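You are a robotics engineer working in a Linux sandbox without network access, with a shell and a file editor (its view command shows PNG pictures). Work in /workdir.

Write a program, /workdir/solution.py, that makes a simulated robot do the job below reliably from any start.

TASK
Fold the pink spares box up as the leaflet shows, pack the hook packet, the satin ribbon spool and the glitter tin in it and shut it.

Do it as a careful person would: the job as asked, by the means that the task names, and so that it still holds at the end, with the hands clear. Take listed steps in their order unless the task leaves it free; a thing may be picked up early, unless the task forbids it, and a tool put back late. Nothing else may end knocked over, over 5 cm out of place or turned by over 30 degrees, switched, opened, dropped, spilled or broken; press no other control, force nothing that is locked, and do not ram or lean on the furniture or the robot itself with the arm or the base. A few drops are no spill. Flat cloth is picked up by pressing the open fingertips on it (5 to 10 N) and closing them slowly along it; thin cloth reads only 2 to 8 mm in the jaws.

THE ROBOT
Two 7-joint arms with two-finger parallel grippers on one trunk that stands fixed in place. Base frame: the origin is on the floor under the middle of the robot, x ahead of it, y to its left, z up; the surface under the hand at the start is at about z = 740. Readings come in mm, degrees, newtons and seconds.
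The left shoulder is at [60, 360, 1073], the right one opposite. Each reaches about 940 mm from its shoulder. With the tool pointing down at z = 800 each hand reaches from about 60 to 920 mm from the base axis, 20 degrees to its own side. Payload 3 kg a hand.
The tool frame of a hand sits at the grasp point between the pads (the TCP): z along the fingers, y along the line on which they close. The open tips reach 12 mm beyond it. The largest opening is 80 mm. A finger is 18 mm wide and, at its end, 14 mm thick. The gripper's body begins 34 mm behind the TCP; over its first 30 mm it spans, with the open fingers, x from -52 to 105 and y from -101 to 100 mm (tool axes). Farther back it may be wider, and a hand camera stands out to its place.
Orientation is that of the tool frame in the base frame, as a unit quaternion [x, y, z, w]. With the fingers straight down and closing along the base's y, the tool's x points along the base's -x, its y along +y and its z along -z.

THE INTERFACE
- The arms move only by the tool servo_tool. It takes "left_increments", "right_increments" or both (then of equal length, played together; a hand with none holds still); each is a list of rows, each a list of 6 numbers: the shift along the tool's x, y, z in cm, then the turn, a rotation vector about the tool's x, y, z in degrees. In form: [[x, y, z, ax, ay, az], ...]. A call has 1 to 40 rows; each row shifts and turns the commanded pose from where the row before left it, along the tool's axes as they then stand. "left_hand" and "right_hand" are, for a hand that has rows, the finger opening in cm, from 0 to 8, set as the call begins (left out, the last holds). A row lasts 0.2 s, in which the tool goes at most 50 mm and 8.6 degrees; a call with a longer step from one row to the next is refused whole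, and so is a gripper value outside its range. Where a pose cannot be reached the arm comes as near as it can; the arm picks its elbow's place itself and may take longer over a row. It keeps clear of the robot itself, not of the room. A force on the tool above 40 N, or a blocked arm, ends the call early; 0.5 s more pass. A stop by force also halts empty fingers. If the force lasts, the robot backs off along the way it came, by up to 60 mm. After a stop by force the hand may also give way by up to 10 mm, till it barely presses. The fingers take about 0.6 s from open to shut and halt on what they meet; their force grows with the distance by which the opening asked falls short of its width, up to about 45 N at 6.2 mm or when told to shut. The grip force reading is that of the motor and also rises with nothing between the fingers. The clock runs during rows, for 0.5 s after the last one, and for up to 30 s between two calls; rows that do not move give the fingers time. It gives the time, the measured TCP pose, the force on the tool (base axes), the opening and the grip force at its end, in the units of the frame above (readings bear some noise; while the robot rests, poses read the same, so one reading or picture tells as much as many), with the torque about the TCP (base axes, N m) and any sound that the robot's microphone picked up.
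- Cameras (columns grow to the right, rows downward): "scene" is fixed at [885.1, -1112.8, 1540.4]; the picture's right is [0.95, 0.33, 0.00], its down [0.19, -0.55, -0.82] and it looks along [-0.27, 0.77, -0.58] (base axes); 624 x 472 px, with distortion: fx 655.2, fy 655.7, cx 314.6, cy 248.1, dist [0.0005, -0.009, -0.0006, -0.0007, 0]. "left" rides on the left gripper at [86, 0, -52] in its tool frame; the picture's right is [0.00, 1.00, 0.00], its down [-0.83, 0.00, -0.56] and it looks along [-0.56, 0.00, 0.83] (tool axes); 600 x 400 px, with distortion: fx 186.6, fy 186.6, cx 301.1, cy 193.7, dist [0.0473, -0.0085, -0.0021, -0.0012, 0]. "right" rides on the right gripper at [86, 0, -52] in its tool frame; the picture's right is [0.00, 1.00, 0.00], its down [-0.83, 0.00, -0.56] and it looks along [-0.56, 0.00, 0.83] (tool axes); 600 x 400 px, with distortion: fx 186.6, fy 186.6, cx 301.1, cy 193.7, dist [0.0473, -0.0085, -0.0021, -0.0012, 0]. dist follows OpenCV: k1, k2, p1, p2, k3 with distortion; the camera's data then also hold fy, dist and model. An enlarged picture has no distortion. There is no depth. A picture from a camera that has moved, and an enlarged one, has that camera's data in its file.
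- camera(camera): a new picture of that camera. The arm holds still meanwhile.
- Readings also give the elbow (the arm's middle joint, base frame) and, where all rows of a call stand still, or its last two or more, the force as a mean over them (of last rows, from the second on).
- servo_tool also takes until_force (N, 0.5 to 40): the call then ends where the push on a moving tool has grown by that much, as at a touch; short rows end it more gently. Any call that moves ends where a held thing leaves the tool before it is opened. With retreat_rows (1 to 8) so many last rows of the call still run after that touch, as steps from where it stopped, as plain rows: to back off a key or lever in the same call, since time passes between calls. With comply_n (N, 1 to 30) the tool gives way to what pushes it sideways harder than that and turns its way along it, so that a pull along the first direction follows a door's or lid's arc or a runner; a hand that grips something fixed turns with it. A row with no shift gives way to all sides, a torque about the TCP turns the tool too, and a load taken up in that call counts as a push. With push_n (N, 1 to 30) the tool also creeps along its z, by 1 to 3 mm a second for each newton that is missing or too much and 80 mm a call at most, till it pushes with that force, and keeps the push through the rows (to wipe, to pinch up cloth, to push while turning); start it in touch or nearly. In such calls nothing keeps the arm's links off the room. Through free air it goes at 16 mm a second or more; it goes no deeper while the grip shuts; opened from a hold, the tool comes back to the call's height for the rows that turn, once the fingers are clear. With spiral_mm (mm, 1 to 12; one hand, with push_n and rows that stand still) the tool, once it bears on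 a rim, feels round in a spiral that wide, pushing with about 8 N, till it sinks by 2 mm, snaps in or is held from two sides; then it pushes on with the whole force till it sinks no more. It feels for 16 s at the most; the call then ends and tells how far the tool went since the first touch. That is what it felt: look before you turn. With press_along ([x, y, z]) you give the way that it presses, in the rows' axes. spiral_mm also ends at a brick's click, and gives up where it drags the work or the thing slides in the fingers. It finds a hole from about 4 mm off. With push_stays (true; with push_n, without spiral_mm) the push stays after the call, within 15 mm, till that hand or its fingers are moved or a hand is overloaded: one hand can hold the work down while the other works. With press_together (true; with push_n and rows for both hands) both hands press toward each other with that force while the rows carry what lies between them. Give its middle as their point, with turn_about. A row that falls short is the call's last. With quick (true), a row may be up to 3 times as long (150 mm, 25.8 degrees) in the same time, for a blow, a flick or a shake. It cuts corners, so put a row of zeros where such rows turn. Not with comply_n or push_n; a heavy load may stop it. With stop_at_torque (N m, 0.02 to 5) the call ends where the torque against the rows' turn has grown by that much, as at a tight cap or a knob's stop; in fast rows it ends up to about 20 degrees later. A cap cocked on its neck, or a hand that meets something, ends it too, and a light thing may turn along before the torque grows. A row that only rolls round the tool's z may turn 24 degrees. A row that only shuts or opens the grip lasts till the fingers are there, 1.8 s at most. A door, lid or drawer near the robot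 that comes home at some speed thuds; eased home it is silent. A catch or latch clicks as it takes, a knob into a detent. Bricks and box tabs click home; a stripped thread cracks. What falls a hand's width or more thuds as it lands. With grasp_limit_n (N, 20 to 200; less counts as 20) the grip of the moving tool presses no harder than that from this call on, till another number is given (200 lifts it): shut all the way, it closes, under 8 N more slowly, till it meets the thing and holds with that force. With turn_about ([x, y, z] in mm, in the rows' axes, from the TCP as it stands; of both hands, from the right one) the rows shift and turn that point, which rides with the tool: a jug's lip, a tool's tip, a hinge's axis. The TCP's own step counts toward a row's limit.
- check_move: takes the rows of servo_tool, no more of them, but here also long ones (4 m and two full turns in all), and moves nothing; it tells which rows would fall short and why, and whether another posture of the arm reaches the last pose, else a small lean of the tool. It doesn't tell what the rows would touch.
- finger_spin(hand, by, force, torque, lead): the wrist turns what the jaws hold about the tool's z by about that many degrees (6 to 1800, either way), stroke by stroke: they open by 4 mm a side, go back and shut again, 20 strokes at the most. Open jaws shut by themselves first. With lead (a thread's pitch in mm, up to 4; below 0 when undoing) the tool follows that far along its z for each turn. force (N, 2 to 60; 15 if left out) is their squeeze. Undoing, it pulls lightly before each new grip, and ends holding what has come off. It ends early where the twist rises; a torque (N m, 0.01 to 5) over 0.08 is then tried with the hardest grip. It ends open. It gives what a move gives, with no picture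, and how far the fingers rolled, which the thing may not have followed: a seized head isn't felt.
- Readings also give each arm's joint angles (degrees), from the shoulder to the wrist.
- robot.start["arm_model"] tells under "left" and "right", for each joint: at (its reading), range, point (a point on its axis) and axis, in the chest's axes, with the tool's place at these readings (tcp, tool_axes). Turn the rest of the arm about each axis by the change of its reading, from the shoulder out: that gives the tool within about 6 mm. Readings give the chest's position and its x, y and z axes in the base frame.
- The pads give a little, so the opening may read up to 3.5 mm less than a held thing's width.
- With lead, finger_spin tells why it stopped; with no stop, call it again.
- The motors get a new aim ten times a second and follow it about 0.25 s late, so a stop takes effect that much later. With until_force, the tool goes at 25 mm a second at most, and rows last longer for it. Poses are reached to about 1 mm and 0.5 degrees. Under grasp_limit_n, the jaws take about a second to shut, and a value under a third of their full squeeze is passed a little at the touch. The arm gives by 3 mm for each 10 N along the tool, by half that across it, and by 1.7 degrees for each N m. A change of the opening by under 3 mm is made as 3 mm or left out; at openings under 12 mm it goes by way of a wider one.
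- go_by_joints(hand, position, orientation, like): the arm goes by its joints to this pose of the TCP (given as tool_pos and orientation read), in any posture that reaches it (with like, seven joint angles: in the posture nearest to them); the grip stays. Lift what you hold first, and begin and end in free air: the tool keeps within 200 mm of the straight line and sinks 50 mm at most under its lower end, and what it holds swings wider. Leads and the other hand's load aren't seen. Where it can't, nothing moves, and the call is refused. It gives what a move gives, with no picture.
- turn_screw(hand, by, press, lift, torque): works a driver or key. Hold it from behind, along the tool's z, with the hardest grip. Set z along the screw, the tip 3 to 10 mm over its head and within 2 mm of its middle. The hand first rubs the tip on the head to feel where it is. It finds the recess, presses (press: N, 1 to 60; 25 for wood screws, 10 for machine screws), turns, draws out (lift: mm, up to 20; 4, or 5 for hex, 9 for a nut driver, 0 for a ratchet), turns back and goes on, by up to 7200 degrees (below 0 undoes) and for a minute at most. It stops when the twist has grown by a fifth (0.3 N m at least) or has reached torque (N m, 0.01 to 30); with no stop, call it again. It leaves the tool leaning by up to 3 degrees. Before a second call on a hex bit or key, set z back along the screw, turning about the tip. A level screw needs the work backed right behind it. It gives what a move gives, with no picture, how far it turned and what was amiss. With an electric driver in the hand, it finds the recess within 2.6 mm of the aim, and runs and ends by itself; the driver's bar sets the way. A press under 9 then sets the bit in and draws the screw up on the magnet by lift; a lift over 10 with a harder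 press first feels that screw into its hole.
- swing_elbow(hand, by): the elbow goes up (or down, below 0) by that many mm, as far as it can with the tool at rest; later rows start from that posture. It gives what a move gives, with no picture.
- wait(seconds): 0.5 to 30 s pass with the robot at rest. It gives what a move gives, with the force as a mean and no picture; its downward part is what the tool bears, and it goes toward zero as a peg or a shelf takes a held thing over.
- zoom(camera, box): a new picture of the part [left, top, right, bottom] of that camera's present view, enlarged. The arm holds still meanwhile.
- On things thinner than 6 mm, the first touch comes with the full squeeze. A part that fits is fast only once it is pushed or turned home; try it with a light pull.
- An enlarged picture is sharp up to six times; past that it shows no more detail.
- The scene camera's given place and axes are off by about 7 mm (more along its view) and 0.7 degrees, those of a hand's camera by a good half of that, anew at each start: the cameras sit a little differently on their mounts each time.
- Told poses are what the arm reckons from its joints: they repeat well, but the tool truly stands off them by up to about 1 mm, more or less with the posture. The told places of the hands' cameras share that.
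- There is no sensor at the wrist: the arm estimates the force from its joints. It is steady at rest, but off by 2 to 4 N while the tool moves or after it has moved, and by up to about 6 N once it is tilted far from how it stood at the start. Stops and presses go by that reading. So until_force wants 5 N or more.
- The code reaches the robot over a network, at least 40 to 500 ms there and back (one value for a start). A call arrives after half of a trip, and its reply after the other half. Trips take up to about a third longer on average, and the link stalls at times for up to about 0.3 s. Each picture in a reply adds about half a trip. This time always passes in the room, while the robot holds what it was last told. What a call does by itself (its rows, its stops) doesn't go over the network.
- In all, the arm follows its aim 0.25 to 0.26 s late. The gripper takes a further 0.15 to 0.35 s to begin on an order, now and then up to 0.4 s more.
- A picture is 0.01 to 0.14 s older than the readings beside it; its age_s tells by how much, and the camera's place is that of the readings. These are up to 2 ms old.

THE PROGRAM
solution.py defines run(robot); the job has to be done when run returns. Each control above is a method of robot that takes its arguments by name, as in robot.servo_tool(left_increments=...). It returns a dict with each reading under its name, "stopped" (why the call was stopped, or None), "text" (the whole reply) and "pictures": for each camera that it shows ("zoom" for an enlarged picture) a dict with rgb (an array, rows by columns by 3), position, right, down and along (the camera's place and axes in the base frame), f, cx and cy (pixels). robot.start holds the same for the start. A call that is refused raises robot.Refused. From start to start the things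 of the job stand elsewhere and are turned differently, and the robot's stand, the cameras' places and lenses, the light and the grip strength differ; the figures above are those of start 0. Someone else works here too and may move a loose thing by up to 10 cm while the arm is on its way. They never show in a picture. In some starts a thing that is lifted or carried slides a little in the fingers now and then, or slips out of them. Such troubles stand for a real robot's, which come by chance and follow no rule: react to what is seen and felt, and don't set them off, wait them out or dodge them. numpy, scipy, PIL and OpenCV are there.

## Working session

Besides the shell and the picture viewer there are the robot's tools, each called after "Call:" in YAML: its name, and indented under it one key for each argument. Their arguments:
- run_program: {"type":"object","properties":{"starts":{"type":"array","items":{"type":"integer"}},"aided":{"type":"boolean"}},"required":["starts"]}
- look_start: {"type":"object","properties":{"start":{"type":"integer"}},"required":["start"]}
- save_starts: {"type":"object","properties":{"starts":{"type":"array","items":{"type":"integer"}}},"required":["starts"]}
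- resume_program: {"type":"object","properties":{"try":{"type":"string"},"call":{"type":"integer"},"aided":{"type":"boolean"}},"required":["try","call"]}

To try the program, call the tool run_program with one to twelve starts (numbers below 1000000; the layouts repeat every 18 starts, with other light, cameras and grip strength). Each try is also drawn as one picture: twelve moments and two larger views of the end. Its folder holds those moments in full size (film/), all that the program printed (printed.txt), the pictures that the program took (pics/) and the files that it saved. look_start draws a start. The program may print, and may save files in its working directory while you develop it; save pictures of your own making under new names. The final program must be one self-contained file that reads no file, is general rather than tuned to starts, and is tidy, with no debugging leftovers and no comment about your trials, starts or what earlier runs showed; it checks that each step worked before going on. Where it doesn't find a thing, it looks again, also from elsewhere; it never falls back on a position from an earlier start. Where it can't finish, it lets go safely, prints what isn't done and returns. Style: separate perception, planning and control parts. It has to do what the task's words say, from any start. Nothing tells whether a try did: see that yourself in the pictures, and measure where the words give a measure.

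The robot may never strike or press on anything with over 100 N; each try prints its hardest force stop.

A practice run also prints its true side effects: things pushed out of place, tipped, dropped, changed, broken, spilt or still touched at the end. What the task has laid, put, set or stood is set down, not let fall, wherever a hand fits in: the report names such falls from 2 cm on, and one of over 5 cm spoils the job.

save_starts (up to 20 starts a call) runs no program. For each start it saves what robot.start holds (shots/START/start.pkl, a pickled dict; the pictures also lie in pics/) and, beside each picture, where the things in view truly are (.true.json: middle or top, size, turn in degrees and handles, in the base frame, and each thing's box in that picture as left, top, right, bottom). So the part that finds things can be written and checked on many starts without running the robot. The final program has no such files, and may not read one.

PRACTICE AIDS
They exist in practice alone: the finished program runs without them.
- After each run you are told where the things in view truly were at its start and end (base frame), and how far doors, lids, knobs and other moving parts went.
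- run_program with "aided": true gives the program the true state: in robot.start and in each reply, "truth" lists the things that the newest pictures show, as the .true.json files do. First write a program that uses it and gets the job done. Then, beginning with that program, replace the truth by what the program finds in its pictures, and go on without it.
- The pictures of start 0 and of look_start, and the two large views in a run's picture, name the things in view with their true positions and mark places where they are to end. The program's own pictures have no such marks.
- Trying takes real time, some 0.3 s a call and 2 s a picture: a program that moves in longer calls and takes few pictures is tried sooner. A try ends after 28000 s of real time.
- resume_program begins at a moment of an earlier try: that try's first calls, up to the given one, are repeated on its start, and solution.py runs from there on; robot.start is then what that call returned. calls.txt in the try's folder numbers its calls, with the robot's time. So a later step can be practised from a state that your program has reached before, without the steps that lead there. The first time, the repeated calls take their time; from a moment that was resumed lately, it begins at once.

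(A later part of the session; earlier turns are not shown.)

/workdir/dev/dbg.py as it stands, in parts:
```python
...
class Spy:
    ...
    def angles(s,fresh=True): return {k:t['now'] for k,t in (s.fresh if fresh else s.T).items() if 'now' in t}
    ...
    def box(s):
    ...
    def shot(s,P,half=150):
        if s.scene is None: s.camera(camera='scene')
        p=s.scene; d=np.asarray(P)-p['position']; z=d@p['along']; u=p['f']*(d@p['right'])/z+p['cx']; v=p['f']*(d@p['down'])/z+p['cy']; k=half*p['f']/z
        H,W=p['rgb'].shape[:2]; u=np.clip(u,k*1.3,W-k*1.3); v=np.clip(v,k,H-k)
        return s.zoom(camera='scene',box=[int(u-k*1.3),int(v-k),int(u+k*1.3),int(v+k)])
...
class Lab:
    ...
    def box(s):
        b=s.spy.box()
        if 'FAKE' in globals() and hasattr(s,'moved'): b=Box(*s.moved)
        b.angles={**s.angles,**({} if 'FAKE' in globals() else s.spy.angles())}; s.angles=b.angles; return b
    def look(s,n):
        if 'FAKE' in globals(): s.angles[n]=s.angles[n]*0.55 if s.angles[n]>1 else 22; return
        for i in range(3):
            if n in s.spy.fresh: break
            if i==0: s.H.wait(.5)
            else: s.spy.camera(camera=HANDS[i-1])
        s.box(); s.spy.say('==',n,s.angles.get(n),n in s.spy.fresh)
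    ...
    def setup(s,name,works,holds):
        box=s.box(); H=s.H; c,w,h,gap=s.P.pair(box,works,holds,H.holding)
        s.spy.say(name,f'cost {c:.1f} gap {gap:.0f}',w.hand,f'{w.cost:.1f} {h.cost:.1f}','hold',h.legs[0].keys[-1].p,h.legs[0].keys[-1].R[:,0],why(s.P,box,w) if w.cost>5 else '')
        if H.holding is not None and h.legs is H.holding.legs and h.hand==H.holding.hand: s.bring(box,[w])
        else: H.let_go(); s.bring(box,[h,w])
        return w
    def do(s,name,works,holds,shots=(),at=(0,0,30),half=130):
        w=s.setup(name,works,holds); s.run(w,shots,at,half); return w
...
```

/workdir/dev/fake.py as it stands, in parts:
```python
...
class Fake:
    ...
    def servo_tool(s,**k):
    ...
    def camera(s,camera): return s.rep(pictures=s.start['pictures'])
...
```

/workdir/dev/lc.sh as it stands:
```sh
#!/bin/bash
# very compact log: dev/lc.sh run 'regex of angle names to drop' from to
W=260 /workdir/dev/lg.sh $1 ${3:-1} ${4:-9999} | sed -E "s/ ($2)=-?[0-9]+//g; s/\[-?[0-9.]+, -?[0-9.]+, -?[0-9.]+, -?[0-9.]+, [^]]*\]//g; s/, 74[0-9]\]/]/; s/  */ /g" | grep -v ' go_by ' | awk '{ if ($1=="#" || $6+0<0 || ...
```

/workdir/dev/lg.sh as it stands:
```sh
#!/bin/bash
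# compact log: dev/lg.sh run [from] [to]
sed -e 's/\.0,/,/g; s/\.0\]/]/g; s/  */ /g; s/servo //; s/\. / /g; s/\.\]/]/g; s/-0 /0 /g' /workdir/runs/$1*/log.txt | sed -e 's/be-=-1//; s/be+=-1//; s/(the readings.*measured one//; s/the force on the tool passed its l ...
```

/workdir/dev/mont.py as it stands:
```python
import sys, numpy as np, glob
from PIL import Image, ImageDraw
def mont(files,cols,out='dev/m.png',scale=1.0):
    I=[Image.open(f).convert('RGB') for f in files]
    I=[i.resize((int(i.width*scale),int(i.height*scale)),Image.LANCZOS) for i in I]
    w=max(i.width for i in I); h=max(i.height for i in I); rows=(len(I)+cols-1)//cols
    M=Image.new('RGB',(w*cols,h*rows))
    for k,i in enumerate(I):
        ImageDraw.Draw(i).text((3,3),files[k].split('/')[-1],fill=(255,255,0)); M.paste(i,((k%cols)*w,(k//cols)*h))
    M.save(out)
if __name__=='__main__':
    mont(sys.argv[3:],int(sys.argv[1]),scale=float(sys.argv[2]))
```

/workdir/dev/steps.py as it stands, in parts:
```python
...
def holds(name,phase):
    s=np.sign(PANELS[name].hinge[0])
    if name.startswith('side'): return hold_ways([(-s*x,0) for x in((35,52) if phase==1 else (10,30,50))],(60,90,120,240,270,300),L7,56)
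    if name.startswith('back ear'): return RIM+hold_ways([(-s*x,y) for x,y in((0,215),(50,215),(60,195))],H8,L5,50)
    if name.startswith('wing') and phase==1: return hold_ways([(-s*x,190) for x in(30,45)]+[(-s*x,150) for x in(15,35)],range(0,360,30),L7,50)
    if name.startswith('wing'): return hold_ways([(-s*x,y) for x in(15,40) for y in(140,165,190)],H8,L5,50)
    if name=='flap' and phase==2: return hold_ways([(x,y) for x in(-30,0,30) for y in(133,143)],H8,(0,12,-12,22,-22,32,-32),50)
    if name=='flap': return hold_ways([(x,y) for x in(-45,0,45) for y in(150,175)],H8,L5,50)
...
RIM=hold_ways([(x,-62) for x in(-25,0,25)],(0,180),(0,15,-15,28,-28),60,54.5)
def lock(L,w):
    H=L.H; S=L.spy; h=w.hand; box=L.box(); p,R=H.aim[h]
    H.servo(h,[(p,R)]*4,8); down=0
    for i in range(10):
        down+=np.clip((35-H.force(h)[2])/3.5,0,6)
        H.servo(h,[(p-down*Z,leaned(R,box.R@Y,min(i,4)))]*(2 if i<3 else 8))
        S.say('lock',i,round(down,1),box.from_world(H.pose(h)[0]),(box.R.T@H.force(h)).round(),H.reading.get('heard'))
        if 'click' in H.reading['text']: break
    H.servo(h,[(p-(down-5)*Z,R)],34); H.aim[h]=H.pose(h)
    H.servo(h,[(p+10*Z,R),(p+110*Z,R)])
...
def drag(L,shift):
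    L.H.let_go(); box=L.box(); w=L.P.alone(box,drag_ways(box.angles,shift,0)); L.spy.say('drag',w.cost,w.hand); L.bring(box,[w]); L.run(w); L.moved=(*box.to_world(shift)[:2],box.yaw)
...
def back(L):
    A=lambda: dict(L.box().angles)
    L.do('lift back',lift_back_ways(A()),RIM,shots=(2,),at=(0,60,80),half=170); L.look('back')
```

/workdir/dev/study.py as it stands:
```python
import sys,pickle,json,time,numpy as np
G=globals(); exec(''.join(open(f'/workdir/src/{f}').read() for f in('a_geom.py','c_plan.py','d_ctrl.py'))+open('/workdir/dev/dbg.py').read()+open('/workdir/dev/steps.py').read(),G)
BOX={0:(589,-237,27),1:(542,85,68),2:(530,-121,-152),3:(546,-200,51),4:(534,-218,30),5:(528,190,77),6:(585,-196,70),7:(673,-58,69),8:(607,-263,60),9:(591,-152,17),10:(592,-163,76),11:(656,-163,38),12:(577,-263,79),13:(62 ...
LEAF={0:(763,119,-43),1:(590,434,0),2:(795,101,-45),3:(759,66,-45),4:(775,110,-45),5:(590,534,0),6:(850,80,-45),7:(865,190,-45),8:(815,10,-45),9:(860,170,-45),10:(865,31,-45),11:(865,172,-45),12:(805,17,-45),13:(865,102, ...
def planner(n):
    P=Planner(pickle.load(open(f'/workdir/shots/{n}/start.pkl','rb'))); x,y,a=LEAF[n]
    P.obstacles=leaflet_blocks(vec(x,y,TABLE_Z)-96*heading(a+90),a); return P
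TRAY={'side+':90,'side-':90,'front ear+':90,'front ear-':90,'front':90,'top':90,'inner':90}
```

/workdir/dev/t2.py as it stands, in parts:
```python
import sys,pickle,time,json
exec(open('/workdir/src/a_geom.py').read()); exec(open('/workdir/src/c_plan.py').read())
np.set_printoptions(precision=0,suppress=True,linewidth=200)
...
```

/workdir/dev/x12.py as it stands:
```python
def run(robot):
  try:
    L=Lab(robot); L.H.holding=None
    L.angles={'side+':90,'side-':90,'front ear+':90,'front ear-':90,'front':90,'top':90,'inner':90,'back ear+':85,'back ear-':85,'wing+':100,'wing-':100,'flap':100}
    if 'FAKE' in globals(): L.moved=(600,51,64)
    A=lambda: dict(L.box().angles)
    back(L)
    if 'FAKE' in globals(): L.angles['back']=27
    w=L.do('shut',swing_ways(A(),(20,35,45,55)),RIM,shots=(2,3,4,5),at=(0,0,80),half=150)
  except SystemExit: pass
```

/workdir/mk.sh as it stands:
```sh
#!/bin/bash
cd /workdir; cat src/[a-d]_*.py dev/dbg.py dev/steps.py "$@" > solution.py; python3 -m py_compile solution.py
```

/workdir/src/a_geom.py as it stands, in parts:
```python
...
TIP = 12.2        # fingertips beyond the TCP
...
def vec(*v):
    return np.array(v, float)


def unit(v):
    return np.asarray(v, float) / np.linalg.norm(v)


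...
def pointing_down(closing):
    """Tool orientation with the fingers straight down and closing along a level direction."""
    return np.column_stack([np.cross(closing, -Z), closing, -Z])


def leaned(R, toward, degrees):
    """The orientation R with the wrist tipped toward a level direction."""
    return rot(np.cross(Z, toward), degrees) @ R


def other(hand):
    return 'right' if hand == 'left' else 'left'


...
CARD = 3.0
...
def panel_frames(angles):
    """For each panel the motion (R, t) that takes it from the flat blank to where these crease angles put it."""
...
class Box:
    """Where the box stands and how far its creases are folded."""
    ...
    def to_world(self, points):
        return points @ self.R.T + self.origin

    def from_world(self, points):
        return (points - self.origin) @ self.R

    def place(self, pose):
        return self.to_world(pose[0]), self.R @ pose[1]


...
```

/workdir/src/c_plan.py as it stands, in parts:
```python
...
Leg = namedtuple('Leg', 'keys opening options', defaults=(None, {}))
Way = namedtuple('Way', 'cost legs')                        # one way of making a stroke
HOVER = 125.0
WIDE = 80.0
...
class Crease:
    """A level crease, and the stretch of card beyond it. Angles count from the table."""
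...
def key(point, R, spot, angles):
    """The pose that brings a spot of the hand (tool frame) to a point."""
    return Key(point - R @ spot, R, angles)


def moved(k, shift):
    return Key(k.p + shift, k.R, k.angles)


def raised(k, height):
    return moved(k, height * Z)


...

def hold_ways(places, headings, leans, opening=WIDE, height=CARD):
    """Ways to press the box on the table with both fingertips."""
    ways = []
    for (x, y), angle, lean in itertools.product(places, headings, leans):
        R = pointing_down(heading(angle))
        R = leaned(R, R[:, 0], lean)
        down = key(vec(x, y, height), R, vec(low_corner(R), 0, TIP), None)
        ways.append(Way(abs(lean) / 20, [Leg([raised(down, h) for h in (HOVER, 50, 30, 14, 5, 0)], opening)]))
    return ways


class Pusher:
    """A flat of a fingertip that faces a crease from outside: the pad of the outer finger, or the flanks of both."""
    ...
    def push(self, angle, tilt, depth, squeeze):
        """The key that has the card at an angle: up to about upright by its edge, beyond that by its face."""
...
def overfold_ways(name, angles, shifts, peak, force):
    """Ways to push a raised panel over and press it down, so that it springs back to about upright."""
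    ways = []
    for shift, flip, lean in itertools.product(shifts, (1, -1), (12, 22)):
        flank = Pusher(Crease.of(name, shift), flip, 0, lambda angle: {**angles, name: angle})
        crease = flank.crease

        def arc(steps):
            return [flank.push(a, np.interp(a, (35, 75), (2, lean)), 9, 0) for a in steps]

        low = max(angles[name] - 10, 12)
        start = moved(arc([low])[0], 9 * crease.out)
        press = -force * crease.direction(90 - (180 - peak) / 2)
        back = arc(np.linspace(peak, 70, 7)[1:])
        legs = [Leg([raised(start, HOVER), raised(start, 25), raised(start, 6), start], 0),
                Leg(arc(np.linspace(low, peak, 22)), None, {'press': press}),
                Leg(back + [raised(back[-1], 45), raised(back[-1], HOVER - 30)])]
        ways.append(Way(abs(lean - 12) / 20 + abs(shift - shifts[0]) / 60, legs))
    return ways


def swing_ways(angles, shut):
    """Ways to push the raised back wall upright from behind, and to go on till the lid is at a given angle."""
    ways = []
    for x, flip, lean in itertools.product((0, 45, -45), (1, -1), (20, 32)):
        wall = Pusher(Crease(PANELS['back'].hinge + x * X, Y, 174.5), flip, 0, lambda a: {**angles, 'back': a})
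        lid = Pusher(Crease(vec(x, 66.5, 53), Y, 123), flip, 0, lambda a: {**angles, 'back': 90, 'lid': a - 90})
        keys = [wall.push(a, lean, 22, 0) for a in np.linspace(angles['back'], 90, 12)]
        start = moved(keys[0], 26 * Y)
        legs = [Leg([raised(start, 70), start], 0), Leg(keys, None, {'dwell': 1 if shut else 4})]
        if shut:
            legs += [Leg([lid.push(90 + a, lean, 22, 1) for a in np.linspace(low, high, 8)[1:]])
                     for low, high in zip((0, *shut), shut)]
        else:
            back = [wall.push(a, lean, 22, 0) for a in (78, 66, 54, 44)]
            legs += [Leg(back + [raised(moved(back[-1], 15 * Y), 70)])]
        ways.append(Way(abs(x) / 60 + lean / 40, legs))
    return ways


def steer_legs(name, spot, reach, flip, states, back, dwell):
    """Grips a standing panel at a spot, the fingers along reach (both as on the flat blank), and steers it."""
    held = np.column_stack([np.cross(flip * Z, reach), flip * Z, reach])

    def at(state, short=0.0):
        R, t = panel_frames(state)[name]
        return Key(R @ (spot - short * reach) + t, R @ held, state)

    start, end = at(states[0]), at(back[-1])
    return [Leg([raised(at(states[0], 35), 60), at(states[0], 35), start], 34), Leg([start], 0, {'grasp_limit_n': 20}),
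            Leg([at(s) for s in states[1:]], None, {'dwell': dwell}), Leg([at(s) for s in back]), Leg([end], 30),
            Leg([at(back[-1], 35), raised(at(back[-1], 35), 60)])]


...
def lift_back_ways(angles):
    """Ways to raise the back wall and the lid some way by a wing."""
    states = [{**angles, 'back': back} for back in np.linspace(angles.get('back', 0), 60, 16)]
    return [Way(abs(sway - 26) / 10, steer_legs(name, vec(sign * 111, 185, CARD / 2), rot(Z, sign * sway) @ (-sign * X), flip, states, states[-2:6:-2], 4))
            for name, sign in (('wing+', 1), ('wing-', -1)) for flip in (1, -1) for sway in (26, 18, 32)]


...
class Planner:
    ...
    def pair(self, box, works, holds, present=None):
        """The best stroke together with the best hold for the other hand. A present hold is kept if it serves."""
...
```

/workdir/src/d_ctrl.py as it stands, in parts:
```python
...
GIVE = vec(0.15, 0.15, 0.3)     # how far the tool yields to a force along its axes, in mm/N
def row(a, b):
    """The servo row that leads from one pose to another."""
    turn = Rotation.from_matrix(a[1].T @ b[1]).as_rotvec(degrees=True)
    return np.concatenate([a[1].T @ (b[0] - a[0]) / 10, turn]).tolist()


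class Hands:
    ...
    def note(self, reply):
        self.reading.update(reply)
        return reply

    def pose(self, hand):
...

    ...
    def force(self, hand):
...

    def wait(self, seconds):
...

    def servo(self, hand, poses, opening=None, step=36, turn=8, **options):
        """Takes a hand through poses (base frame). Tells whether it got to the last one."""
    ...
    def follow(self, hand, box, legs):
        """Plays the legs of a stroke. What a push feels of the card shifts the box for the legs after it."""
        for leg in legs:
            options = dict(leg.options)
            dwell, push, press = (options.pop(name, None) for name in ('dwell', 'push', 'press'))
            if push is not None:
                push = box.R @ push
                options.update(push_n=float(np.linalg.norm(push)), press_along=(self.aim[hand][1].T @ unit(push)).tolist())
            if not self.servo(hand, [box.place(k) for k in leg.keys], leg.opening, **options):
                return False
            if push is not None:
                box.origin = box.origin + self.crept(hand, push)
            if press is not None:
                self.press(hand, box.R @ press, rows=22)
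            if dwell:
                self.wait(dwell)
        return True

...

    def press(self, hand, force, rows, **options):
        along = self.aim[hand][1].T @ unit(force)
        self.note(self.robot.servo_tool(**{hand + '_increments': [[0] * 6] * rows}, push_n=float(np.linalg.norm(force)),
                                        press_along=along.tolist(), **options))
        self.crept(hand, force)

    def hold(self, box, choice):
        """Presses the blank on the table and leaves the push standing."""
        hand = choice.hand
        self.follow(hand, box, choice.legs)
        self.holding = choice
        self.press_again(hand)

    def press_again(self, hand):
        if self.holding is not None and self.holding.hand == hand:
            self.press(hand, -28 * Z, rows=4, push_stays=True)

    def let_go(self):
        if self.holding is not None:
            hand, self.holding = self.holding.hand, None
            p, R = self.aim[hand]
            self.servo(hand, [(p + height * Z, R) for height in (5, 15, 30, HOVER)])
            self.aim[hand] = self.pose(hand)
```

```bash
cd /workdir; python3 - <<'E'
s=open('dev/steps.py').read()
s=s.replace("def lock(L,w)","RIM2=hold_ways([(x,-62) for x in(-72,-36,0,36,72)],H8,L5,0,54.5)\ndef lock(L,w)").replace("lift_back_ways(A()),RIM,","lift_back_ways(A()),RIM2,")
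open('dev/steps.py','w').write(s)
E
sed -i "s/,RIM,shots/,RIM2,shots/" dev/x12.py; ./mk.sh dev/x12.py; python3 dev/fake.py 1
cat > dev/s2.py <<'E'
exec(open('/workdir/dev/study.py').read())
A={**TRAY,'back ear+':85,'back ear-':85,'wing+':100,'wing-':100,'flap':100}
J=[('lift',lift_back_ways(A),RIM2,A),('shut',swing_ways({**A,'back':27},(20,35,45,55)),RIM2,A)]
for n in map(int,sys.argv[1:]):
    P=planner(n); b0=Box(*BOX[n]); out=[]; t=time.time()
    for dy in(0,-50,-100):
        o=b0.to_world(vec(0,dy,0)); out.append('|')
        for name,w,h,A in J:
            c,a,b,g=P.pair(Box(*o[:2],b0.yaw,A),w,h); out.append(f'{c:.0f}' if c<50 else f'{c:.0f}({a.cost:.0f},{b.cost:.0f},{g:.0f})')
    print(n,*out,f'{time.time()-t:.0f}s',flush=True)
E
export OMP_NUM_THREADS=1 OPENBLAS_NUM_THREADS=1; (python3 dev/s2.py 0 1 2 3 4 5 6 7 8 > /tmp/a.txt & python3 dev/s2.py 9 10 11 12 13 14 15 16 17 > /tmp/b.txt; wait); cat /tmp/a.txt /tmp/b.txt
```

```text
ok 59 s
# lift back cost 1.8 gap 35 right 0.1 1.7 hold [ 71.4 -62.   69.6] [ 0.8 -0.  -0.6] 
# shut cost 106.3 gap 22 right 1.6 103.5 hold [ 71.5 -61.5  69.6] [ 0.6 -0.6 -0.6] 

0 | 249(1,2,-12) 3 | 353(346,2,16) 3 | 333(332,1,36) 5 8s
1 | 2 5 | 2 5 | 2 104(101,3,27) 9s
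2 | 1 4 | 2 4 | 2 4 9s
3 | 1 3 | 4 3 | 338(337,1,26) 3 9s
4 | 2 3 | 253(2,2,-14) 3 | 330(329,1,39) 3 10s
5 | 2 5 | 2 5 | 2 5 10s
6 | 2 3 | 3 3 | 292(1,5,-32) 4 8s
7 | 1 3 | 3 112(2,103,12) | 348(345,2,37) 104(0,104,35) 8s
8 | 224(2,3,1) 3 | 333(332,1,27) 4 | 334(332,2,29) 218(214,4,32) 8s
9 | 2 3 | 7 3 | 10 3 9s
10 | 2 3 | 2 4 | 5 7 9s
11 | 9 3 | 344(340,2,20) 3 | 333(333,1,33) 5 8s
12 | 3 4 | 4 4 | 219(0,218,24) 4 9s
13 | 4 3 | 336(334,2,27) 3 | 342(341,2,45) 4 11s
14 | 1 4 | 1 5 | 1 5 10s
15 | 2 3 | 6 4 | 333(331,2,39) 4 8s
16 | 4 3 | 358(1,5,-66) 3 | 342(340,2,43) 4 8s
17 | 4 3 | 230(2,2,-2) 3 | 237(1,2,-6) 3 9s
```

Call:
resume_program:
  try: "049_start1"
  call: 258
  aided: true

```text
start 1: the program ran to its end; ended at 695 s after 34 calls; force stops 0; side effects: spares box roll is still touched; spares box lid is still touched; picture: runs/050_start1/film.png
truly, at the start (base frame, mm): pink spares box middle [542.0, 85.0, 741.0], turned 68.0 degrees; hook packet middle [822.0, 257.0, 749.0], turned 169.0 degrees; pink spares box inside top [540.0, 85.0, 743.0], turned 68.0 degrees; satin ribbon spool middle [524.0, 282.0, 749.0], turned 26.0 degrees; glitter tin middle [732.0, 210.0, 749.0], turned 6.0 degrees; box leaflet middle [590.0, 434.0, 873.0], turned 0.0 degrees; pink spares box left side middle [500.0, -20.0, 741.0], turned to -0.0 degrees (shut 90.0, open 0.0); pink spares box left front ear middle [586.0, -54.0, 741.0], turned to -0.0 degrees (shut 90.0, open 0.0); pink spares box left back ear middle [415.0, 15.0, 741.0], turned to 0.0 degrees (shut 90.0, open 0.0); pink spares box front wall middle [627.0, 50.0, 741.0], turned to -0.0 degrees (shut 90.0, open 0.0); pink spares box wall top middle [654.0, 39.0, 741.0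], turned to -0.0 degrees (shut 90.0, open 0.0); pink spares box inner wall middle [680.0, 29.0, 741.0], turned to -0.0 degrees (shut 90.0, open 0.0); pink spares box back wall middle [456.0, 119.0, 741.0], turned to -0.0 degrees (shut 90.0, open 0.0); pink spares box left lid wing middle [335.0, 59.0, 741.0], turned to 0.0 degrees (shut 90.0, open 0.0); pink spares box lid middle [375.0, 151.0, 741.0], turned to -0.0 degrees (shut 90.0, open 0.0); pink spares box right side middle [583.0, 189.0, 741.0], turned to -0.0 degrees (shut 90.0, open 0.0)
truly, at the end (base frame, mm): pink spares box middle [601.0, 55.0, 752.0], turned 64.0 degrees; hook packet middle [822.0, 257.0, 749.0], turned 169.0 degrees; pink spares box inside top [599.0, 55.0, 754.0], turned 64.0 degrees; satin ribbon spool middle [524.0, 282.0, 749.0], turned 26.0 degrees; glitter tin middle [732.0, 210.0, 749.0], turned 6.0 degrees; pink spares box wall top middle [664.0, 24.0, 792.0], turned to 88.0 degrees (shut 90.0, open 0.0); pink spares box inner wall middle [657.0, 27.0, 768.0], turned to 91.1 degrees (shut 90.0, open 0.0); pink spares box front wall middle [663.0, 24.0, 767.0], turned to 90.5 degrees (shut 90.0, open 0.0); pink spares box lid flap middle [654.0, 29.0, 848.0], turned to 100.2 degrees (shut 90.0, open 0.0); pink spares box lid middle [599.0, 56.0, 841.0], turned to 53.4 degrees (shut 90.0, open 0.0); pink spares box right lid wing middle [644.0, 121.0, 826.0], turned to 99.6 degrees (shut 90.0, open 0.0); pink spares box right side middle [643.0, 131.0, 778.0], turned to 89.2 degrees (shut 90.0, open 0.0); pink spares box right back ear middle [574.0, 133.0, 788.0], turned to 90.0 degrees (shut 90.0, open 0.0); pink spares box left lid wing middle [574.0, -20.0, 826.0], turned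 to 99.6 degrees (shut 90.0, open 0.0); pink spares box back wall middle [546.0, 82.0, 789.0], turned to 90.5 degrees (shut 90.0, open 0.0); pink spares box left side middle [566.0, -25.0, 778.0], turned to 89.2 degrees (shut 90.0, open 0.0)
truly, parts that move: pink spares box left side turns from 90 (shut) to 0 (open) degrees: -0 at the start, -0 to 89.2 on the way, 89.2 at the end; pink spares box left front ear turns from 90 (shut) to 0 (open) degrees: -0 at the start, -0 to -0 on the way, -0 at the end; pink spares box left back ear turns from 90 (shut) to 0 (open) degrees: 0 at the start, 0 to 87.2 on the way, 84.4 at the end; pink spares box front wall turns from 90 (shut) to 0 (open) degrees: -0 at the start, -0 to 90.5 on the way, 90.5 at the end; pink spares box wall top turns from 90 (shut) to 0 (open) degrees: -0 at the start, -0 to 89.6 on the way, 88 at the end; pink spares box inner wall turns from 90 (shut) to 0 (open) degrees: -0 at the start, -0 to 95.2 on the way, 91.1 at the end; pink spares box back wall turns from 90 (shut) to 0 (open) degrees: -0 at the start, -2 to 90.5 on the way, 90.5 at the end; pink spares box left lid wing turns from 90 (shut) to 0 (open) degrees: 0 at the start, 0 to 172 on the way, 99.6 at the end
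```

```bash
cd /workdir; dev/lc.sh 050 'front|fe.|inner|top'; python3 dev/mont.py 3 0.8 $(ls runs/050_start1/pics/*zoom.png | tail -6)
```

```text
# lift back cost 1.8 gap 35 right 0.1 1.7 hold [ 71.4 -62 69.6] [ 0.8 0 -0.6] 
3 636s l 8 [687.7 86.9 810.3] F [1 3 1] w 0.0 | [600, 51] 64.0 be+=85 be-=84 flap=100 side+=89 side-=89 wing-=100
4 638s l 4 [689.9 85.7 808.9] F [-1 2 29] w 0.0 | [600, 51] 64.0 3 be+=85 be-=84 flap=100 side+=89 side-=89 wing-=100
7 644s r 4 [401.1 63.1 769.7] F [-2 0 0] w 34.1 | [601, 51] 64.0 2 back=-2 be+=85 be-=84 flap=100 side+=89 wing+=100 wing-=100
8 645s r 1 [400.6 63.1 770 ] F [-2 1 1] w 2.6 | [601, 51] 64.0 2 back=-2 be+=85 be-=84 flap=100 side+=89 wing+=100 wing-=100
9 649s r 15 [475.6 26.4 859.4] F [-5 -2 2] w 2.9 | [603, 51] 64.0 2 back=58 be+=87 be-=87 flap=100 lid=3 side+=89 side-=89 wing-=100
10 653s wait r 0 [476 26.6 859.3] F [-4 -1 2] w 2.9 | [603, 51] 64.0 1 back=58 be+=87 be-=87 flap=100 lid=3 side+=89 side-=89 wing-=100
13 656s r 4 [431.6 49 829.5] F [ 1 1 -1] w 2.9 | [603, 52] 64.0 1 back=31 be+=85 be-=84 flap=100 lid=1 side+=89 wing+=100 wing-=100
14 657s r 1 [431.2 49.1 829.7] F [0 1 -0] w 29.9 | [603, 52] 64.0 1 back=25 be+=85 be-=84 flap=100 side+=89 wing+=100 wing-=100
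# == back 25.4 True
# shut cost 105.9 gap 33 left 103.2 2.7 hold [ 0 -61.4 69.6] [0 -0.8 -0.6] card 8 leg 1 ball 21 at [ 67 213 130] {'front': 90, 'top': 90, 'lid': 1, 'back': 25} table 72 m
20 673s r 8 [659.5 24.1 809.8] F [-1 -2 2] w 0.0 | [600, 52] 64.0 back=25 be+=84 be-=84 side+=89 side-=89 wing+=100 wing-=100
21 674s r 4 [663 23 808.6] F [-3 -8 26] w 0.0 | [601, 52] 64.0 4 back=25 be+=84 be-=84 side+=89 side-=89 wing+=100 wing-=100
24 681s l 3 [392.8 205.5 802.2] F [ 1 0 1] w 0.0 | [602, 54] 64.0 3 be+=84 be-=84 flap=100 side+=89 side-=89 wing+=100 wing-=100
26 686s wait r 0 [665.2 24.3 808.1] F [ 2 -2 28] w 0.0 | [602, 54] 64.0 6 back=79 be+=89 flap=100 lid=9 side+=89 side-=89 wing+=100 wing-=100
```

View /workdir/dev/m.png

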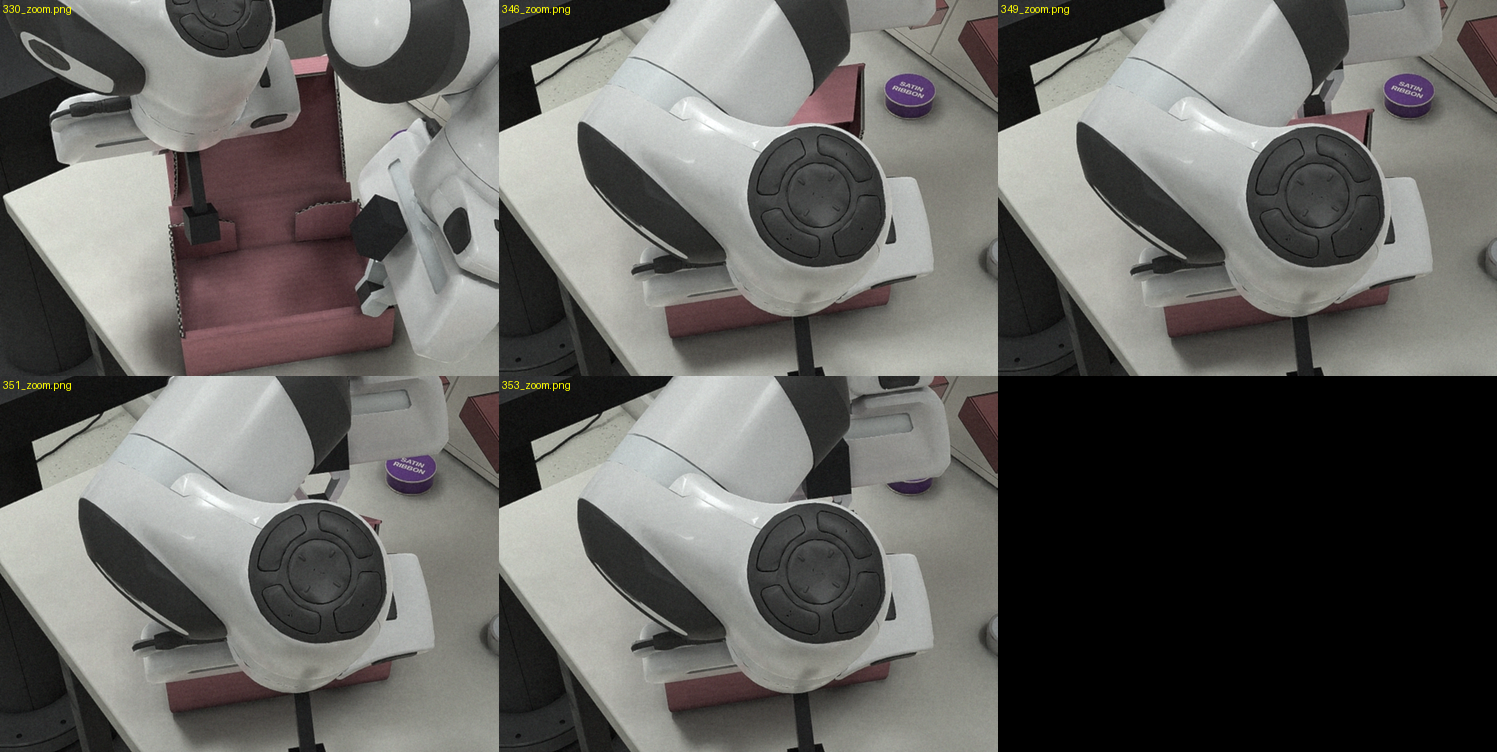

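```bash
cd /workdir
cat > dev/x13.py <<'E'
def run(robot):
    L=Lab(robot); H=L.H; S=L.spy; box=Box(601,53,64)
    def say(t): S.say(t,S.last.get('heard'),'R' ,(box.R.T@H.force('left')).round(),box.from_world(H.pose('left')[0]),S.T['pink spares box'].get('tilt'),{k:v for k,v in S.angles().items() if k in('back','lid','flap','wing+','wing-','front')}); S.last.pop('heard',None)
    p,R=H.aim['right']; H.servo('right',[(p+box.R@vec(0,k,0),R) for k in(2,4,6,8)]); say('untip')
    p,R=H.aim['right']; H.servo('right',[(p+h*Z,R) for h in(3,6,10,14)]); say('off')
    H.servo('right',[(p+box.R@vec(0,-60,70),R),(p+box.R@vec(-160,-60,130),R),(p+box.R@vec(-300,60,200),R)]); say('away'); S.shot(box.to_world(vec(0,0,60)),130)
    p,R=H.aim['left']; Rl=box.R.T@R; x=box.from_world(p)[0]; lean=np.degrees(np.arccos(-R[2,2]))
    flip=1 if Rl[0,1]*np.cross(Y,Z)[0]>0 else -1
    lid=Pusher(Crease(vec(x,66.5,53),Y,123),flip,0,lambda a:{})
    for a in (58,63,68,73,78,83,87,90,92):
        H.servo('left',[box.place(lid.push(90+a-d,lean,22,1)) for d in(2,1,0,0)]); say(a)
        if a in(68,90): S.shot(box.to_world(vec(0,0,60)),110)
    H.press('left',-14*Z,12); say('press')
    p,R=H.aim['left']
    for h in(5,10,16,25,40,70,120):
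        H.servo('left',[(p+h*Z,R)]*3); say(('up',h))
    H.wait(5); say('end'); S.shot(box.to_world(vec(0,0,60)),110)
E
./mk.sh dev/x13.py; tail -2 runs/050_start1/calls.txt
```

```text
291 695.0 s servo_tool
292 695.2 s zoom
```

Call:
resume_program:
  try: "050_start1"
  call: 292
  aided: true

```text
start 1: the program ran to its end; ended at 734 s after 26 calls; force stops 0; side effects: none; picture: runs/051_start1/film.png
truly, at the start (base frame, mm): pink spares box middle [542.0, 85.0, 741.0], turned 68.0 degrees; hook packet middle [822.0, 257.0, 749.0], turned 169.0 degrees; pink spares box inside top [540.0, 85.0, 743.0], turned 68.0 degrees; satin ribbon spool middle [524.0, 282.0, 749.0], turned 26.0 degrees; glitter tin middle [732.0, 210.0, 749.0], turned 6.0 degrees; box leaflet middle [590.0, 434.0, 873.0], turned 0.0 degrees; pink spares box left side middle [500.0, -20.0, 741.0], turned to -0.0 degrees (shut 90.0, open 0.0); pink spares box left front ear middle [586.0, -54.0, 741.0], turned to -0.0 degrees (shut 90.0, open 0.0); pink spares box left back ear middle [415.0, 15.0, 741.0], turned to 0.0 degrees (shut 90.0, open 0.0); pink spares box front wall middle [627.0, 50.0, 741.0], turned to -0.0 degrees (shut 90.0, open 0.0); pink spares box wall top middle [654.0, 39.0, 741.0], turned to -0.0 degrees (shut 90.0, open 0.0); pink spares box inner wall middle [680.0, 29.0, 741.0], turned to -0.0 degrees (shut 90.0, open 0.0); pink spares box back wall middle [456.0, 119.0, 741.0], turned to -0.0 degrees (shut 90.0, open 0.0); pink spares box left lid wing middle [335.0, 59.0, 741.0], turned to 0.0 degrees (shut 90.0, open 0.0); pink spares box lid middle [375.0, 151.0, 741.0], turned to -0.0 degrees (shut 90.0, open 0.0); pink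 spares box right side middle [583.0, 189.0, 741.0], turned to -0.0 degrees (shut 90.0, open 0.0)
truly, at the end (base frame, mm): pink spares box middle [613.0, 50.0, 741.0], turned 58.0 degrees; hook packet middle [822.0, 257.0, 749.0], turned 169.0 degrees; pink spares box inside top [612.0, 51.0, 743.0], turned 58.0 degrees; satin ribbon spool middle [524.0, 282.0, 749.0], turned 26.0 degrees; glitter tin middle [732.0, 210.0, 749.0], turned 6.0 degrees; pink spares box wall top middle [667.0, 17.0, 793.0], turned to 87.4 degrees (shut 90.0, open 0.0); pink spares box lid flap middle [573.0, 75.0, 890.0], turned to 100.0 degrees (shut 90.0, open 0.0); pink spares box front wall middle [670.0, 15.0, 767.0], turned to 89.4 degrees (shut 90.0, open 0.0); pink spares box inner wall middle [664.0, 19.0, 768.0], turned to 91.7 degrees (shut 90.0, open 0.0); pink spares box left front ear middle [637.0, -32.0, 767.0], turned to 89.6 degrees (shut 90.0, open 0.0); pink spares box right lid wing middle [600.0, 151.0, 838.0], turned to 99.5 degrees (shut 90.0, open 0.0); pink spares box lid middle [543.0, 94.0, 840.0], turned to 54.8 degrees (shut 90.0, open 0.0); pink spares box right side middle [659.0, 124.0, 767.0], turned to 89.6 degrees (shut 90.0, open 0.0); pink spares box left side middle [567.0, -23.0, 767.0], turned to 89.6 degrees (shut 90.0, open 0.0); pink spares box left lid wing middle [517.0, 17.0, 838.0], turned to 99.6 degrees (shut 90.0, open 0.0); pink spares box right back ear middle [588.0, 134.0, 767.0], turned to 86.9 degrees (shut 90.0, open 0.0)
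truly, parts that move: pink spares box left side turns from 90 (shut) to 0 (open) degrees: -0 at the start, -0 to 89.6 on the way, 89.6 at the end; pink spares box left front ear turns from 90 (shut) to 0 (open) degrees: -0 at the start, -0 to 90.1 on the way, 89.6 at the end; pink spares box left back ear turns from 90 (shut) to 0 (open) degrees: 0 at the start, 0 to 87.2 on the way, 84.4 at the end; pink spares box front wall turns from 90 (shut) to 0 (open) degrees: -0 at the start, -0 to 90.5 on the way, 89.4 at the end; pink spares box wall top turns from 90 (shut) to 0 (open) degrees: -0 at the start, -0 to 89.6 on the way, 87.4 at the end; pink spares box inner wall turns from 90 (shut) to 0 (open) degrees: -0 at the start, -0 to 95.2 on the way, 91.7 at the end; pink spares box back wall turns from 90 (shut) to 0 (open) degrees: -0 at the start, -2 to 90.5 on the way, 82.8 at the end; pink spares box left lid wing turns from 90 (shut) to 0 (open) degrees: 0 at the start, 0 to 100.2 on the way, 99.6 at the end
```

```bash
cd /workdir; grep '^#' runs/051_start1/log.txt | cut -c1-200; grep -c . runs/051_start1/log.txt; grep -v '^#' runs/051_start1/log.txt | grep -o '| \[.*\] [0-9.]*' | uniq | tr '\n' ' '; python3 dev/mont.py 2 1 $(ls runs/051_start1/pics/*zoom.png | tail -4)
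```

```text
# untip None R [1. 3. 3.] [ 45.1  -5.5 121.2] 0 {'flap': 100.1, 'front': 90.5, 'lid': 55.2, 'wing+': 99.6, 'wing-': 99.6}
# off None R [0. 2. 3.] [ 45.2  -5.9 121. ] 0 {'flap': 100.1, 'front': 89.8, 'wing+': 99.6, 'lid': 55.9, 'wing-': 99.6}
# away None R [0. 0. 4.] [ 45.2  -6.1 121.1] 0 {'wing+': 99.6, 'flap': 100.1, 'lid': 55.6, 'front': 89.4, 'back': 90.5, 'wing-': 99.6}
# 58 None R [1. 1. 5.] [ 45.7  -6.8 115.1] 0 {'wing+': 99.6, 'lid': 58.5, 'flap': 100.1, 'front': 89.4, 'back': 90.5, 'wing-': 99.6}
# 63 None R [-1.  2.  5.] [ 45.8 -11.5 108.1] 0 {'wing+': 99.6, 'flap': 100.1, 'lid': 62.8, 'front': 89.4, 'back': 90.4, 'wing-': 99.6}
# 68 None R [3. 1. 3.] [ 45.9 -15.  100. ] 0 {'wing+': 99.6, 'lid': 67.7, 'flap': 100.1, 'front': 89.4, 'back': 90.5, 'wing-': 99.6}
# 73 None R [-1. -1.  4.] [ 45.9 -17.8  93. ] 0 {'wing+': 99.6, 'lid': 72.3, 'flap': 100.1, 'front': 89.4, 'back': 90.3, 'wing-': 99.6}
# 78 None R [ 1. -0.  5.] [ 45.6 -19.8  85.7] 0 {'wing+': 99.6, 'lid': 77.4, 'flap': 100.1, 'front': 89.4, 'back': 90.5, 'wing-': 99.6}
# 83 None R [ 1. -0.  3.] [ 45.9 -21.3  78.9] 0 {'wing+': 99.6, 'lid': 82.6, 'flap': 100.1, 'front': 89.4, 'back': 90.0, 'wing-': 99.6}
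# 87 None R [-1. -1.  3.] [ 45.5 -22.1  73.3] 0 {'lid': 86.5, 'wing+': 99.6, 'flap': 100.1, 'front': 89.4, 'back': 90.1, 'wing-': 99.6}
# 90 None R [ 0. -1.  5.] [ 45.3 -22.9  69.3] 0 {'lid': 89.1, 'wing+': 99.6, 'flap': 100.0, 'front': 89.4, 'back': 90.3, 'wing-': 99.6}
# 92 None R [ 1. -1.  4.] [ 45.3 -22.9  66.5] 0 {'lid': 90.9, 'wing+': 99.6, 'flap': 100.0, 'front': 89.4, 'back': 90.3, 'wing-': 99.6}
# press None R [-2.  4. 14.] [ 45.6 -23.2  63.1] 0 {'lid': 93.0, 'wing+': 99.6, 'flap': 100.5, 'front': 89.4, 'back': 90.5, 'wing-': 99.6}
# ('up', 5) None R [-1.  2.  4.] [ 45.6 -22.8  63.4] 0 {'lid': 93.1, 'wing+': 99.6, 'flap': 100.3, 'front': 89.4, 'back': 90.4, 'wing-': 99.6}
# ('up', 10) None R [ 0. -0.  1.] [ 46.3 -22.8  67.7] 0 {'lid': 90.8, 'wing+': 99.5, 'flap': 100.0, 'front': 89.4, 'back': 89.6, 'wing-': 99.6}
# ('up', 16) None R [0. 1. 0.] [ 45.9 -23.4  73.2] 0 {'wing+': 99.5, 'lid': 87.6, 'flap': 100.0, 'front': 89.4, 'back': 89.0, 'wing-': 99.6}
# ('up', 25) None R [ 1. -0.  2.] [ 45.6 -23.4  82.7] 0 {'wing+': 99.5, 'lid': 83.3, 'flap': 100.0, 'front': 89.4, 'back': 86.7, 'wing-': 99.6}
# ('up', 40) None R [ 2. -0.  1.] [ 45.8 -22.6  97.7] 0 {'wing+': 99.5, 'flap': 100.0, 'lid': 74.0, 'front': 89.4, 'back': 85.5, 'wing-': 99.6}
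# ('up', 70) None R [-1. -1.  1.] [ 45.8 -23.  127.3] 0 {'flap': 100.0, 'wing+': 99.5, 'lid': 62.5, 'front': 89.4, 'back': 82.8, 'wing-': 99.6}
# ('up', 120) None R [-2.  2.  1.] [ 46.  -22.9 177.3] 0 {'flap': 100.0, 'front': 89.4, 'wing+': 99.5, 'lid': 54.8, 'wing-': 99.6}
# end None R [-2.  2.  1.] [ 46.  -22.9 177.2] 0 {'flap': 100.0, 'front': 89.4, 'wing+': 99.5, 'lid': 54.8, 'wing-': 99.6}
42
| [599.0, 55.0, 742.0] 64.0 | [598.0, 56.0, 742.0] 62.0 | [599.0, 56.0, 741.0] 62.0 | [600.0, 55.0, 741.0] 62.0 | [601.0, 55.0, 741.0] 62.0 | [602.0, 55.0, 741.0] 62.0 | [602.0, 54.0, 741.0] 62.0 | [603.0, 55.0, 741.0] 61.0 | [604.0, 54.0, 741.0] 61.0 | [606.0, 53.0, 741.0] 61.0 | [610.0, 51.0, 741.0] 60.0 | [613.0, 50.0, 741.0] 58.0 
```

View /workdir/dev/m.png

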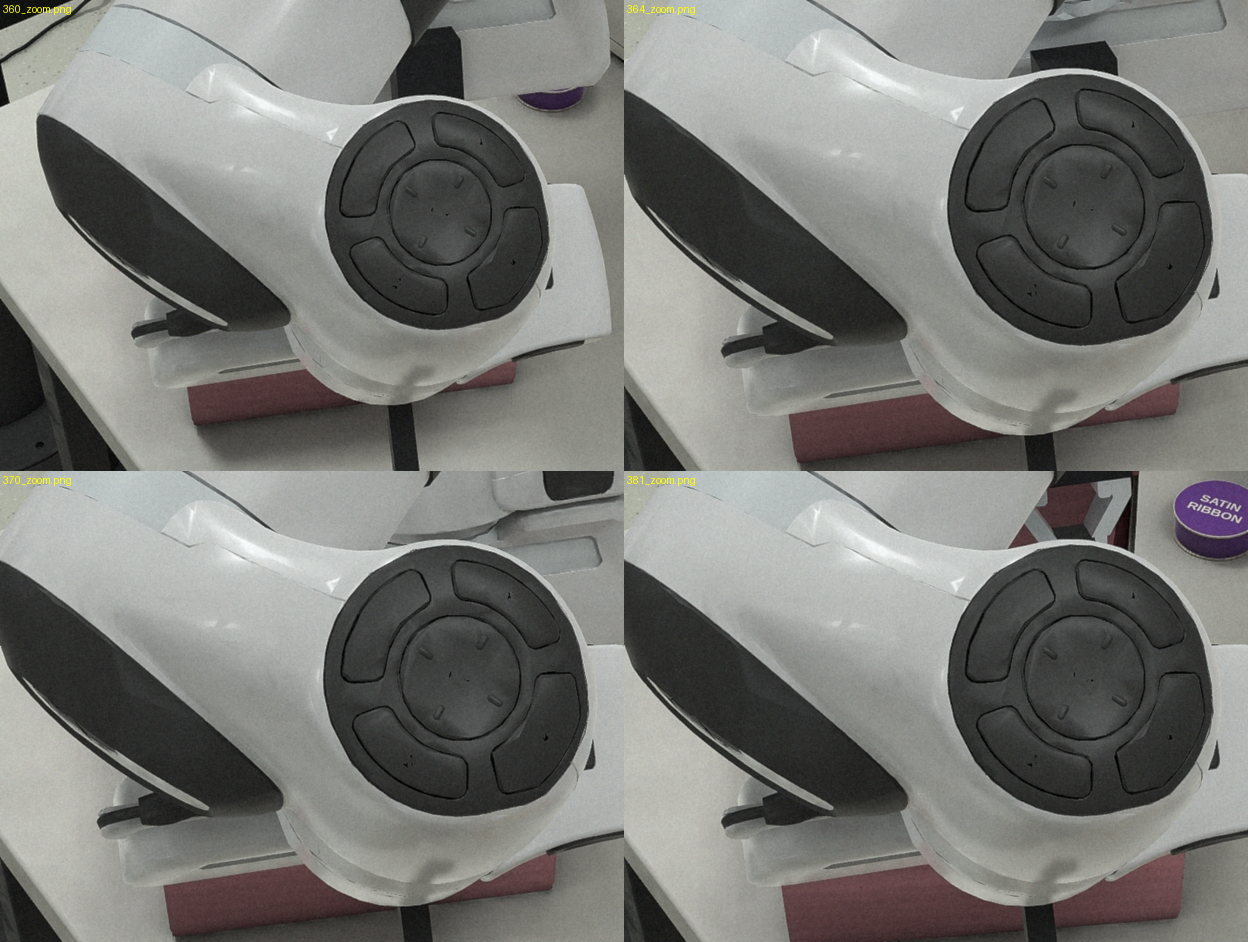

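```bash
cd /workdir
python3 - <<'E'
s=open('src/c_plan.py').read()
a=s.index("def swing_ways"); b=s.index("def steer_legs")
s=s[:a]+'''def outside(name, state, y, x=0.0):
    """Where a point of a panel's outer face, given as on the flat blank, is in this state."""
    R, t = panel_frames(state)[name]
    return R @ vec(x, y, 0) + t


def shut_ways(angles):
    """Ways to swing the lid over with the rear finger, tuck its flap in with the front one and press it home."""
    ways = []
    back, lid, flap = (angles.get(name, 0) for name in ('back', 'lid', 'flap'))
    for x, flip in itertools.product((0, 20, -20, 40, -40), (1, -1)):
        def tool(tilt):
            return leaned(pointing_down(flip * Y), Y, tilt)

        def rear(back, lid, depth, tilt, opening, gap=0.0, flap=flap):
            state = {**angles, 'back': back, 'lid': lid, 'flap': flap}
            point = outside('lid', state, 241 - depth, x)
            if back + lid < 90 - tilt:
                point = outside('lid', state, 241, x) + depth * tool(tilt)[:, 2]
            return key(point + gap * flip * tool(tilt)[:, 1], tool(tilt), vec(0, flip * opening / 2, TIP), state)

        def front(lid, flap):
            state = {**angles, 'back': 90, 'lid': lid, 'flap': flap}
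            tip = outside('flap', state, 265, x)
            along = unit(outside('lid', state, 118) - outside('lid', state, 241))
            foot = outside('lid', state, 241, x) + 1.5 * np.cross(X, along)
            foot = foot + along * ((tip - foot) @ along)
            span = foot + along * np.sqrt(60 ** 2 - ((tip - foot) ** 2).sum()) - tip
            return key(tip, tool(-np.degrees(np.arctan2(span[2], span[1]))), vec(0, -flip * 30, TIP), state)

        start = rear(back, lid, 11, 33, WIDE, 22)
        above = moved(start, -60 * start.R[:, 2])
        stand = [rear(a, lid, 11, np.interp(a, (50, 90), (33, 20)), WIDE) for a in np.linspace(back, 90, 12)]
        over = [rear(90, a, np.interp(a, (5, 50), (11, 40)), 20, WIDE) for a in np.linspace(lid, 50, 14)[1:]]
        tuck = [front(*step) for step in ((57, flap), (58, flap + 8), (59, 72), (60, 80), (61, 88), (62, 96), (62.5, 103), (63, 110),
                                          (65, 110), (67, 110), (69, 110), (71, 109), (72.5, 108), (74, 107))]
        held = tuck[-1].p + tuck[-1].R @ vec(0, flip * 30, TIP)
        clear = key(held, tool(-8), vec(0, flip * WIDE / 2, TIP), tuck[-1].angles)
        home = [rear(90, a, 55, np.interp(a, (75, 84), (-8, 10)), WIDE, flap=95) for a in np.linspace(76, 91, 9)]
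        legs = [Leg([raised(above, 30), above, start], WIDE), Leg(stand + over), Leg([rear(90, a, 40, 20, 60) for a in (54, 57)], 60),
                Leg(tuck[:8]), Leg(tuck[8:]), Leg([clear], WIDE), Leg(home, None, {'press': -14 * Z}),
                Leg([raised(home[-1], h) for h in (0, 6, 14, 30, 90)])]
        ways.append(Way(abs(x) / 60, legs))
    return ways


'''+s[b:]
open('src/c_plan.py','w').write(s)
s=open('src/d_ctrl.py').read()
a=s.index("    def hold(self"); b=s.index("    def let_go")
s=s[:a]+'''    def hold(self, box, choice):
        """Presses the box on the table and leaves the push standing."""
        self.follow(choice.hand, box, choice.legs)
        self.holding, self.foothold = choice, self.pose(choice.hand)[0]
        self.press_again(choice.hand)

    def press_again(self, hand):
        """Renews the push of a holding hand. The arm yields sideways under it, and that is taken back."""
        if self.holding is not None and self.holding.hand == hand:
            force = self.holding.legs[0].options['hold']
            self.press(hand, -force * Z, rows=4)
            drift = self.foothold - self.pose(hand)[0] + GIVE[0] * self.force(hand)
            self.press(hand, -force * Z, rows=3, shift=np.clip(drift, -6, 6) * vec(1, 1, 0), push_stays=True)

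'''+s[b:]
s=s.replace('''    def press(self, hand, force, rows, **options):
        along = self.aim[hand][1].T @ unit(force)
        self.note(self.robot.servo_tool(**{hand + '_increments': [[0] * 6] * rows}, push_n=float(np.linalg.norm(force)),
                                        press_along=along.tolist(), **options))
''','''    def press(self, hand, force, rows, shift=0.0, **options):
        p, R = self.aim[hand]
        self.aim[hand] = p + shift, R
        options[hand + '_increments'] = [row((p, R), self.aim[hand])] + [[0] * 6] * (rows - 1)
        self.note(self.robot.servo_tool(push_n=float(np.linalg.norm(force)), press_along=(R.T @ unit(force)).tolist(), **options))
''')
s=s.replace("dwell, push, press = (options.pop(name, None) for name in ('dwell', 'push', 'press'))","dwell, push, press, _ = (options.pop(name, None) for name in ('dwell', 'push', 'press', 'hold'))")
open('src/d_ctrl.py','w').write(s)
s=open('src/c_plan.py').read()
s=s.replace("opening=WIDE, height=CARD):","opening=WIDE, height=CARD, force=28):").replace("(HOVER, 50, 30, 14, 5, 0)], opening)","(HOVER, 50, 30, 14, 5, 0)], opening, {'hold': force})")
s=s.replace("None, {'press': press}),","None, {'press': press} if force else {'dwell': 5}),")
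open('src/c_plan.py','w').write(s)
s=open('dev/steps.py').read()
s=s.replace("def lock(L,w)","CORNER=hold_ways([(x,-62) for x in(-76,76)],range(0,360,15),(25,-25,35,-35,45,-45),0,54.5,22)\ndef lock(L,w)").replace("H8,L5,0,54.5)","H8,L5,0,54.5,20)")
open('dev/steps.py','w').write(s)
E
cat > dev/x12.py <<'E'
def run(robot):
  try:
    L=Lab(robot); L.H.holding=None
    L.angles={'side+':90,'side-':90,'front ear+':90,'front ear-':90,'front':90,'top':90,'inner':90,'back ear+':85,'back ear-':85,'wing+':100,'wing-':10,'flap':47}
    if 'FAKE' in globals(): L.moved=(639,19,64)
    A=lambda: dict(L.box().angles)
    n='wing-'; L.do('over '+n,overfold_ways(n,A(),(0,),157,0),holds(n,2)); L.look(n)
    if 'FAKE' in globals(): L.angles['wing-']=91
    drag(L,vec(0,35,0)); back(L)
    if 'FAKE' in globals(): L.angles['back']=25
    w=L.setup('shut',shut_ways(A()),CORNER); box=L.box()
    for i,leg in enumerate(w.legs):
        if i==6: L.H.let_go()
        if not L.H.follow(w.hand,box,[leg]): L.spy.say('LEG FAILED',i); break
        L.spy.say('leg',i,L.spy.angles().get('back'),L.spy.angles().get('lid'),L.spy.angles().get('flap'),(box.R.T@L.H.force(w.hand)).round())
        if i in(2,3,4): L.spy.camera(camera=other(w.hand))
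    L.H.wait(10); L.spy.camera(camera=w.hand); L.H.wait(20); L.spy.camera(camera=w.hand)
  except SystemExit: pass
E
./mk.sh dev/x12.py; python3 dev/fake.py 1 | grep -v leg
```

```text
ok 143 s
# over wing- cost 1.2 gap 32 right 0.5 0.7 hold [ 40.  190.   15.2] [ 1. -0.  0.] 
# drag 0.0 left
# lift back cost 1.7 gap 55 right 0.0 1.7 hold [ 71.4 -62.   69.6] [ 0.8 -0.  -0.6] 
```

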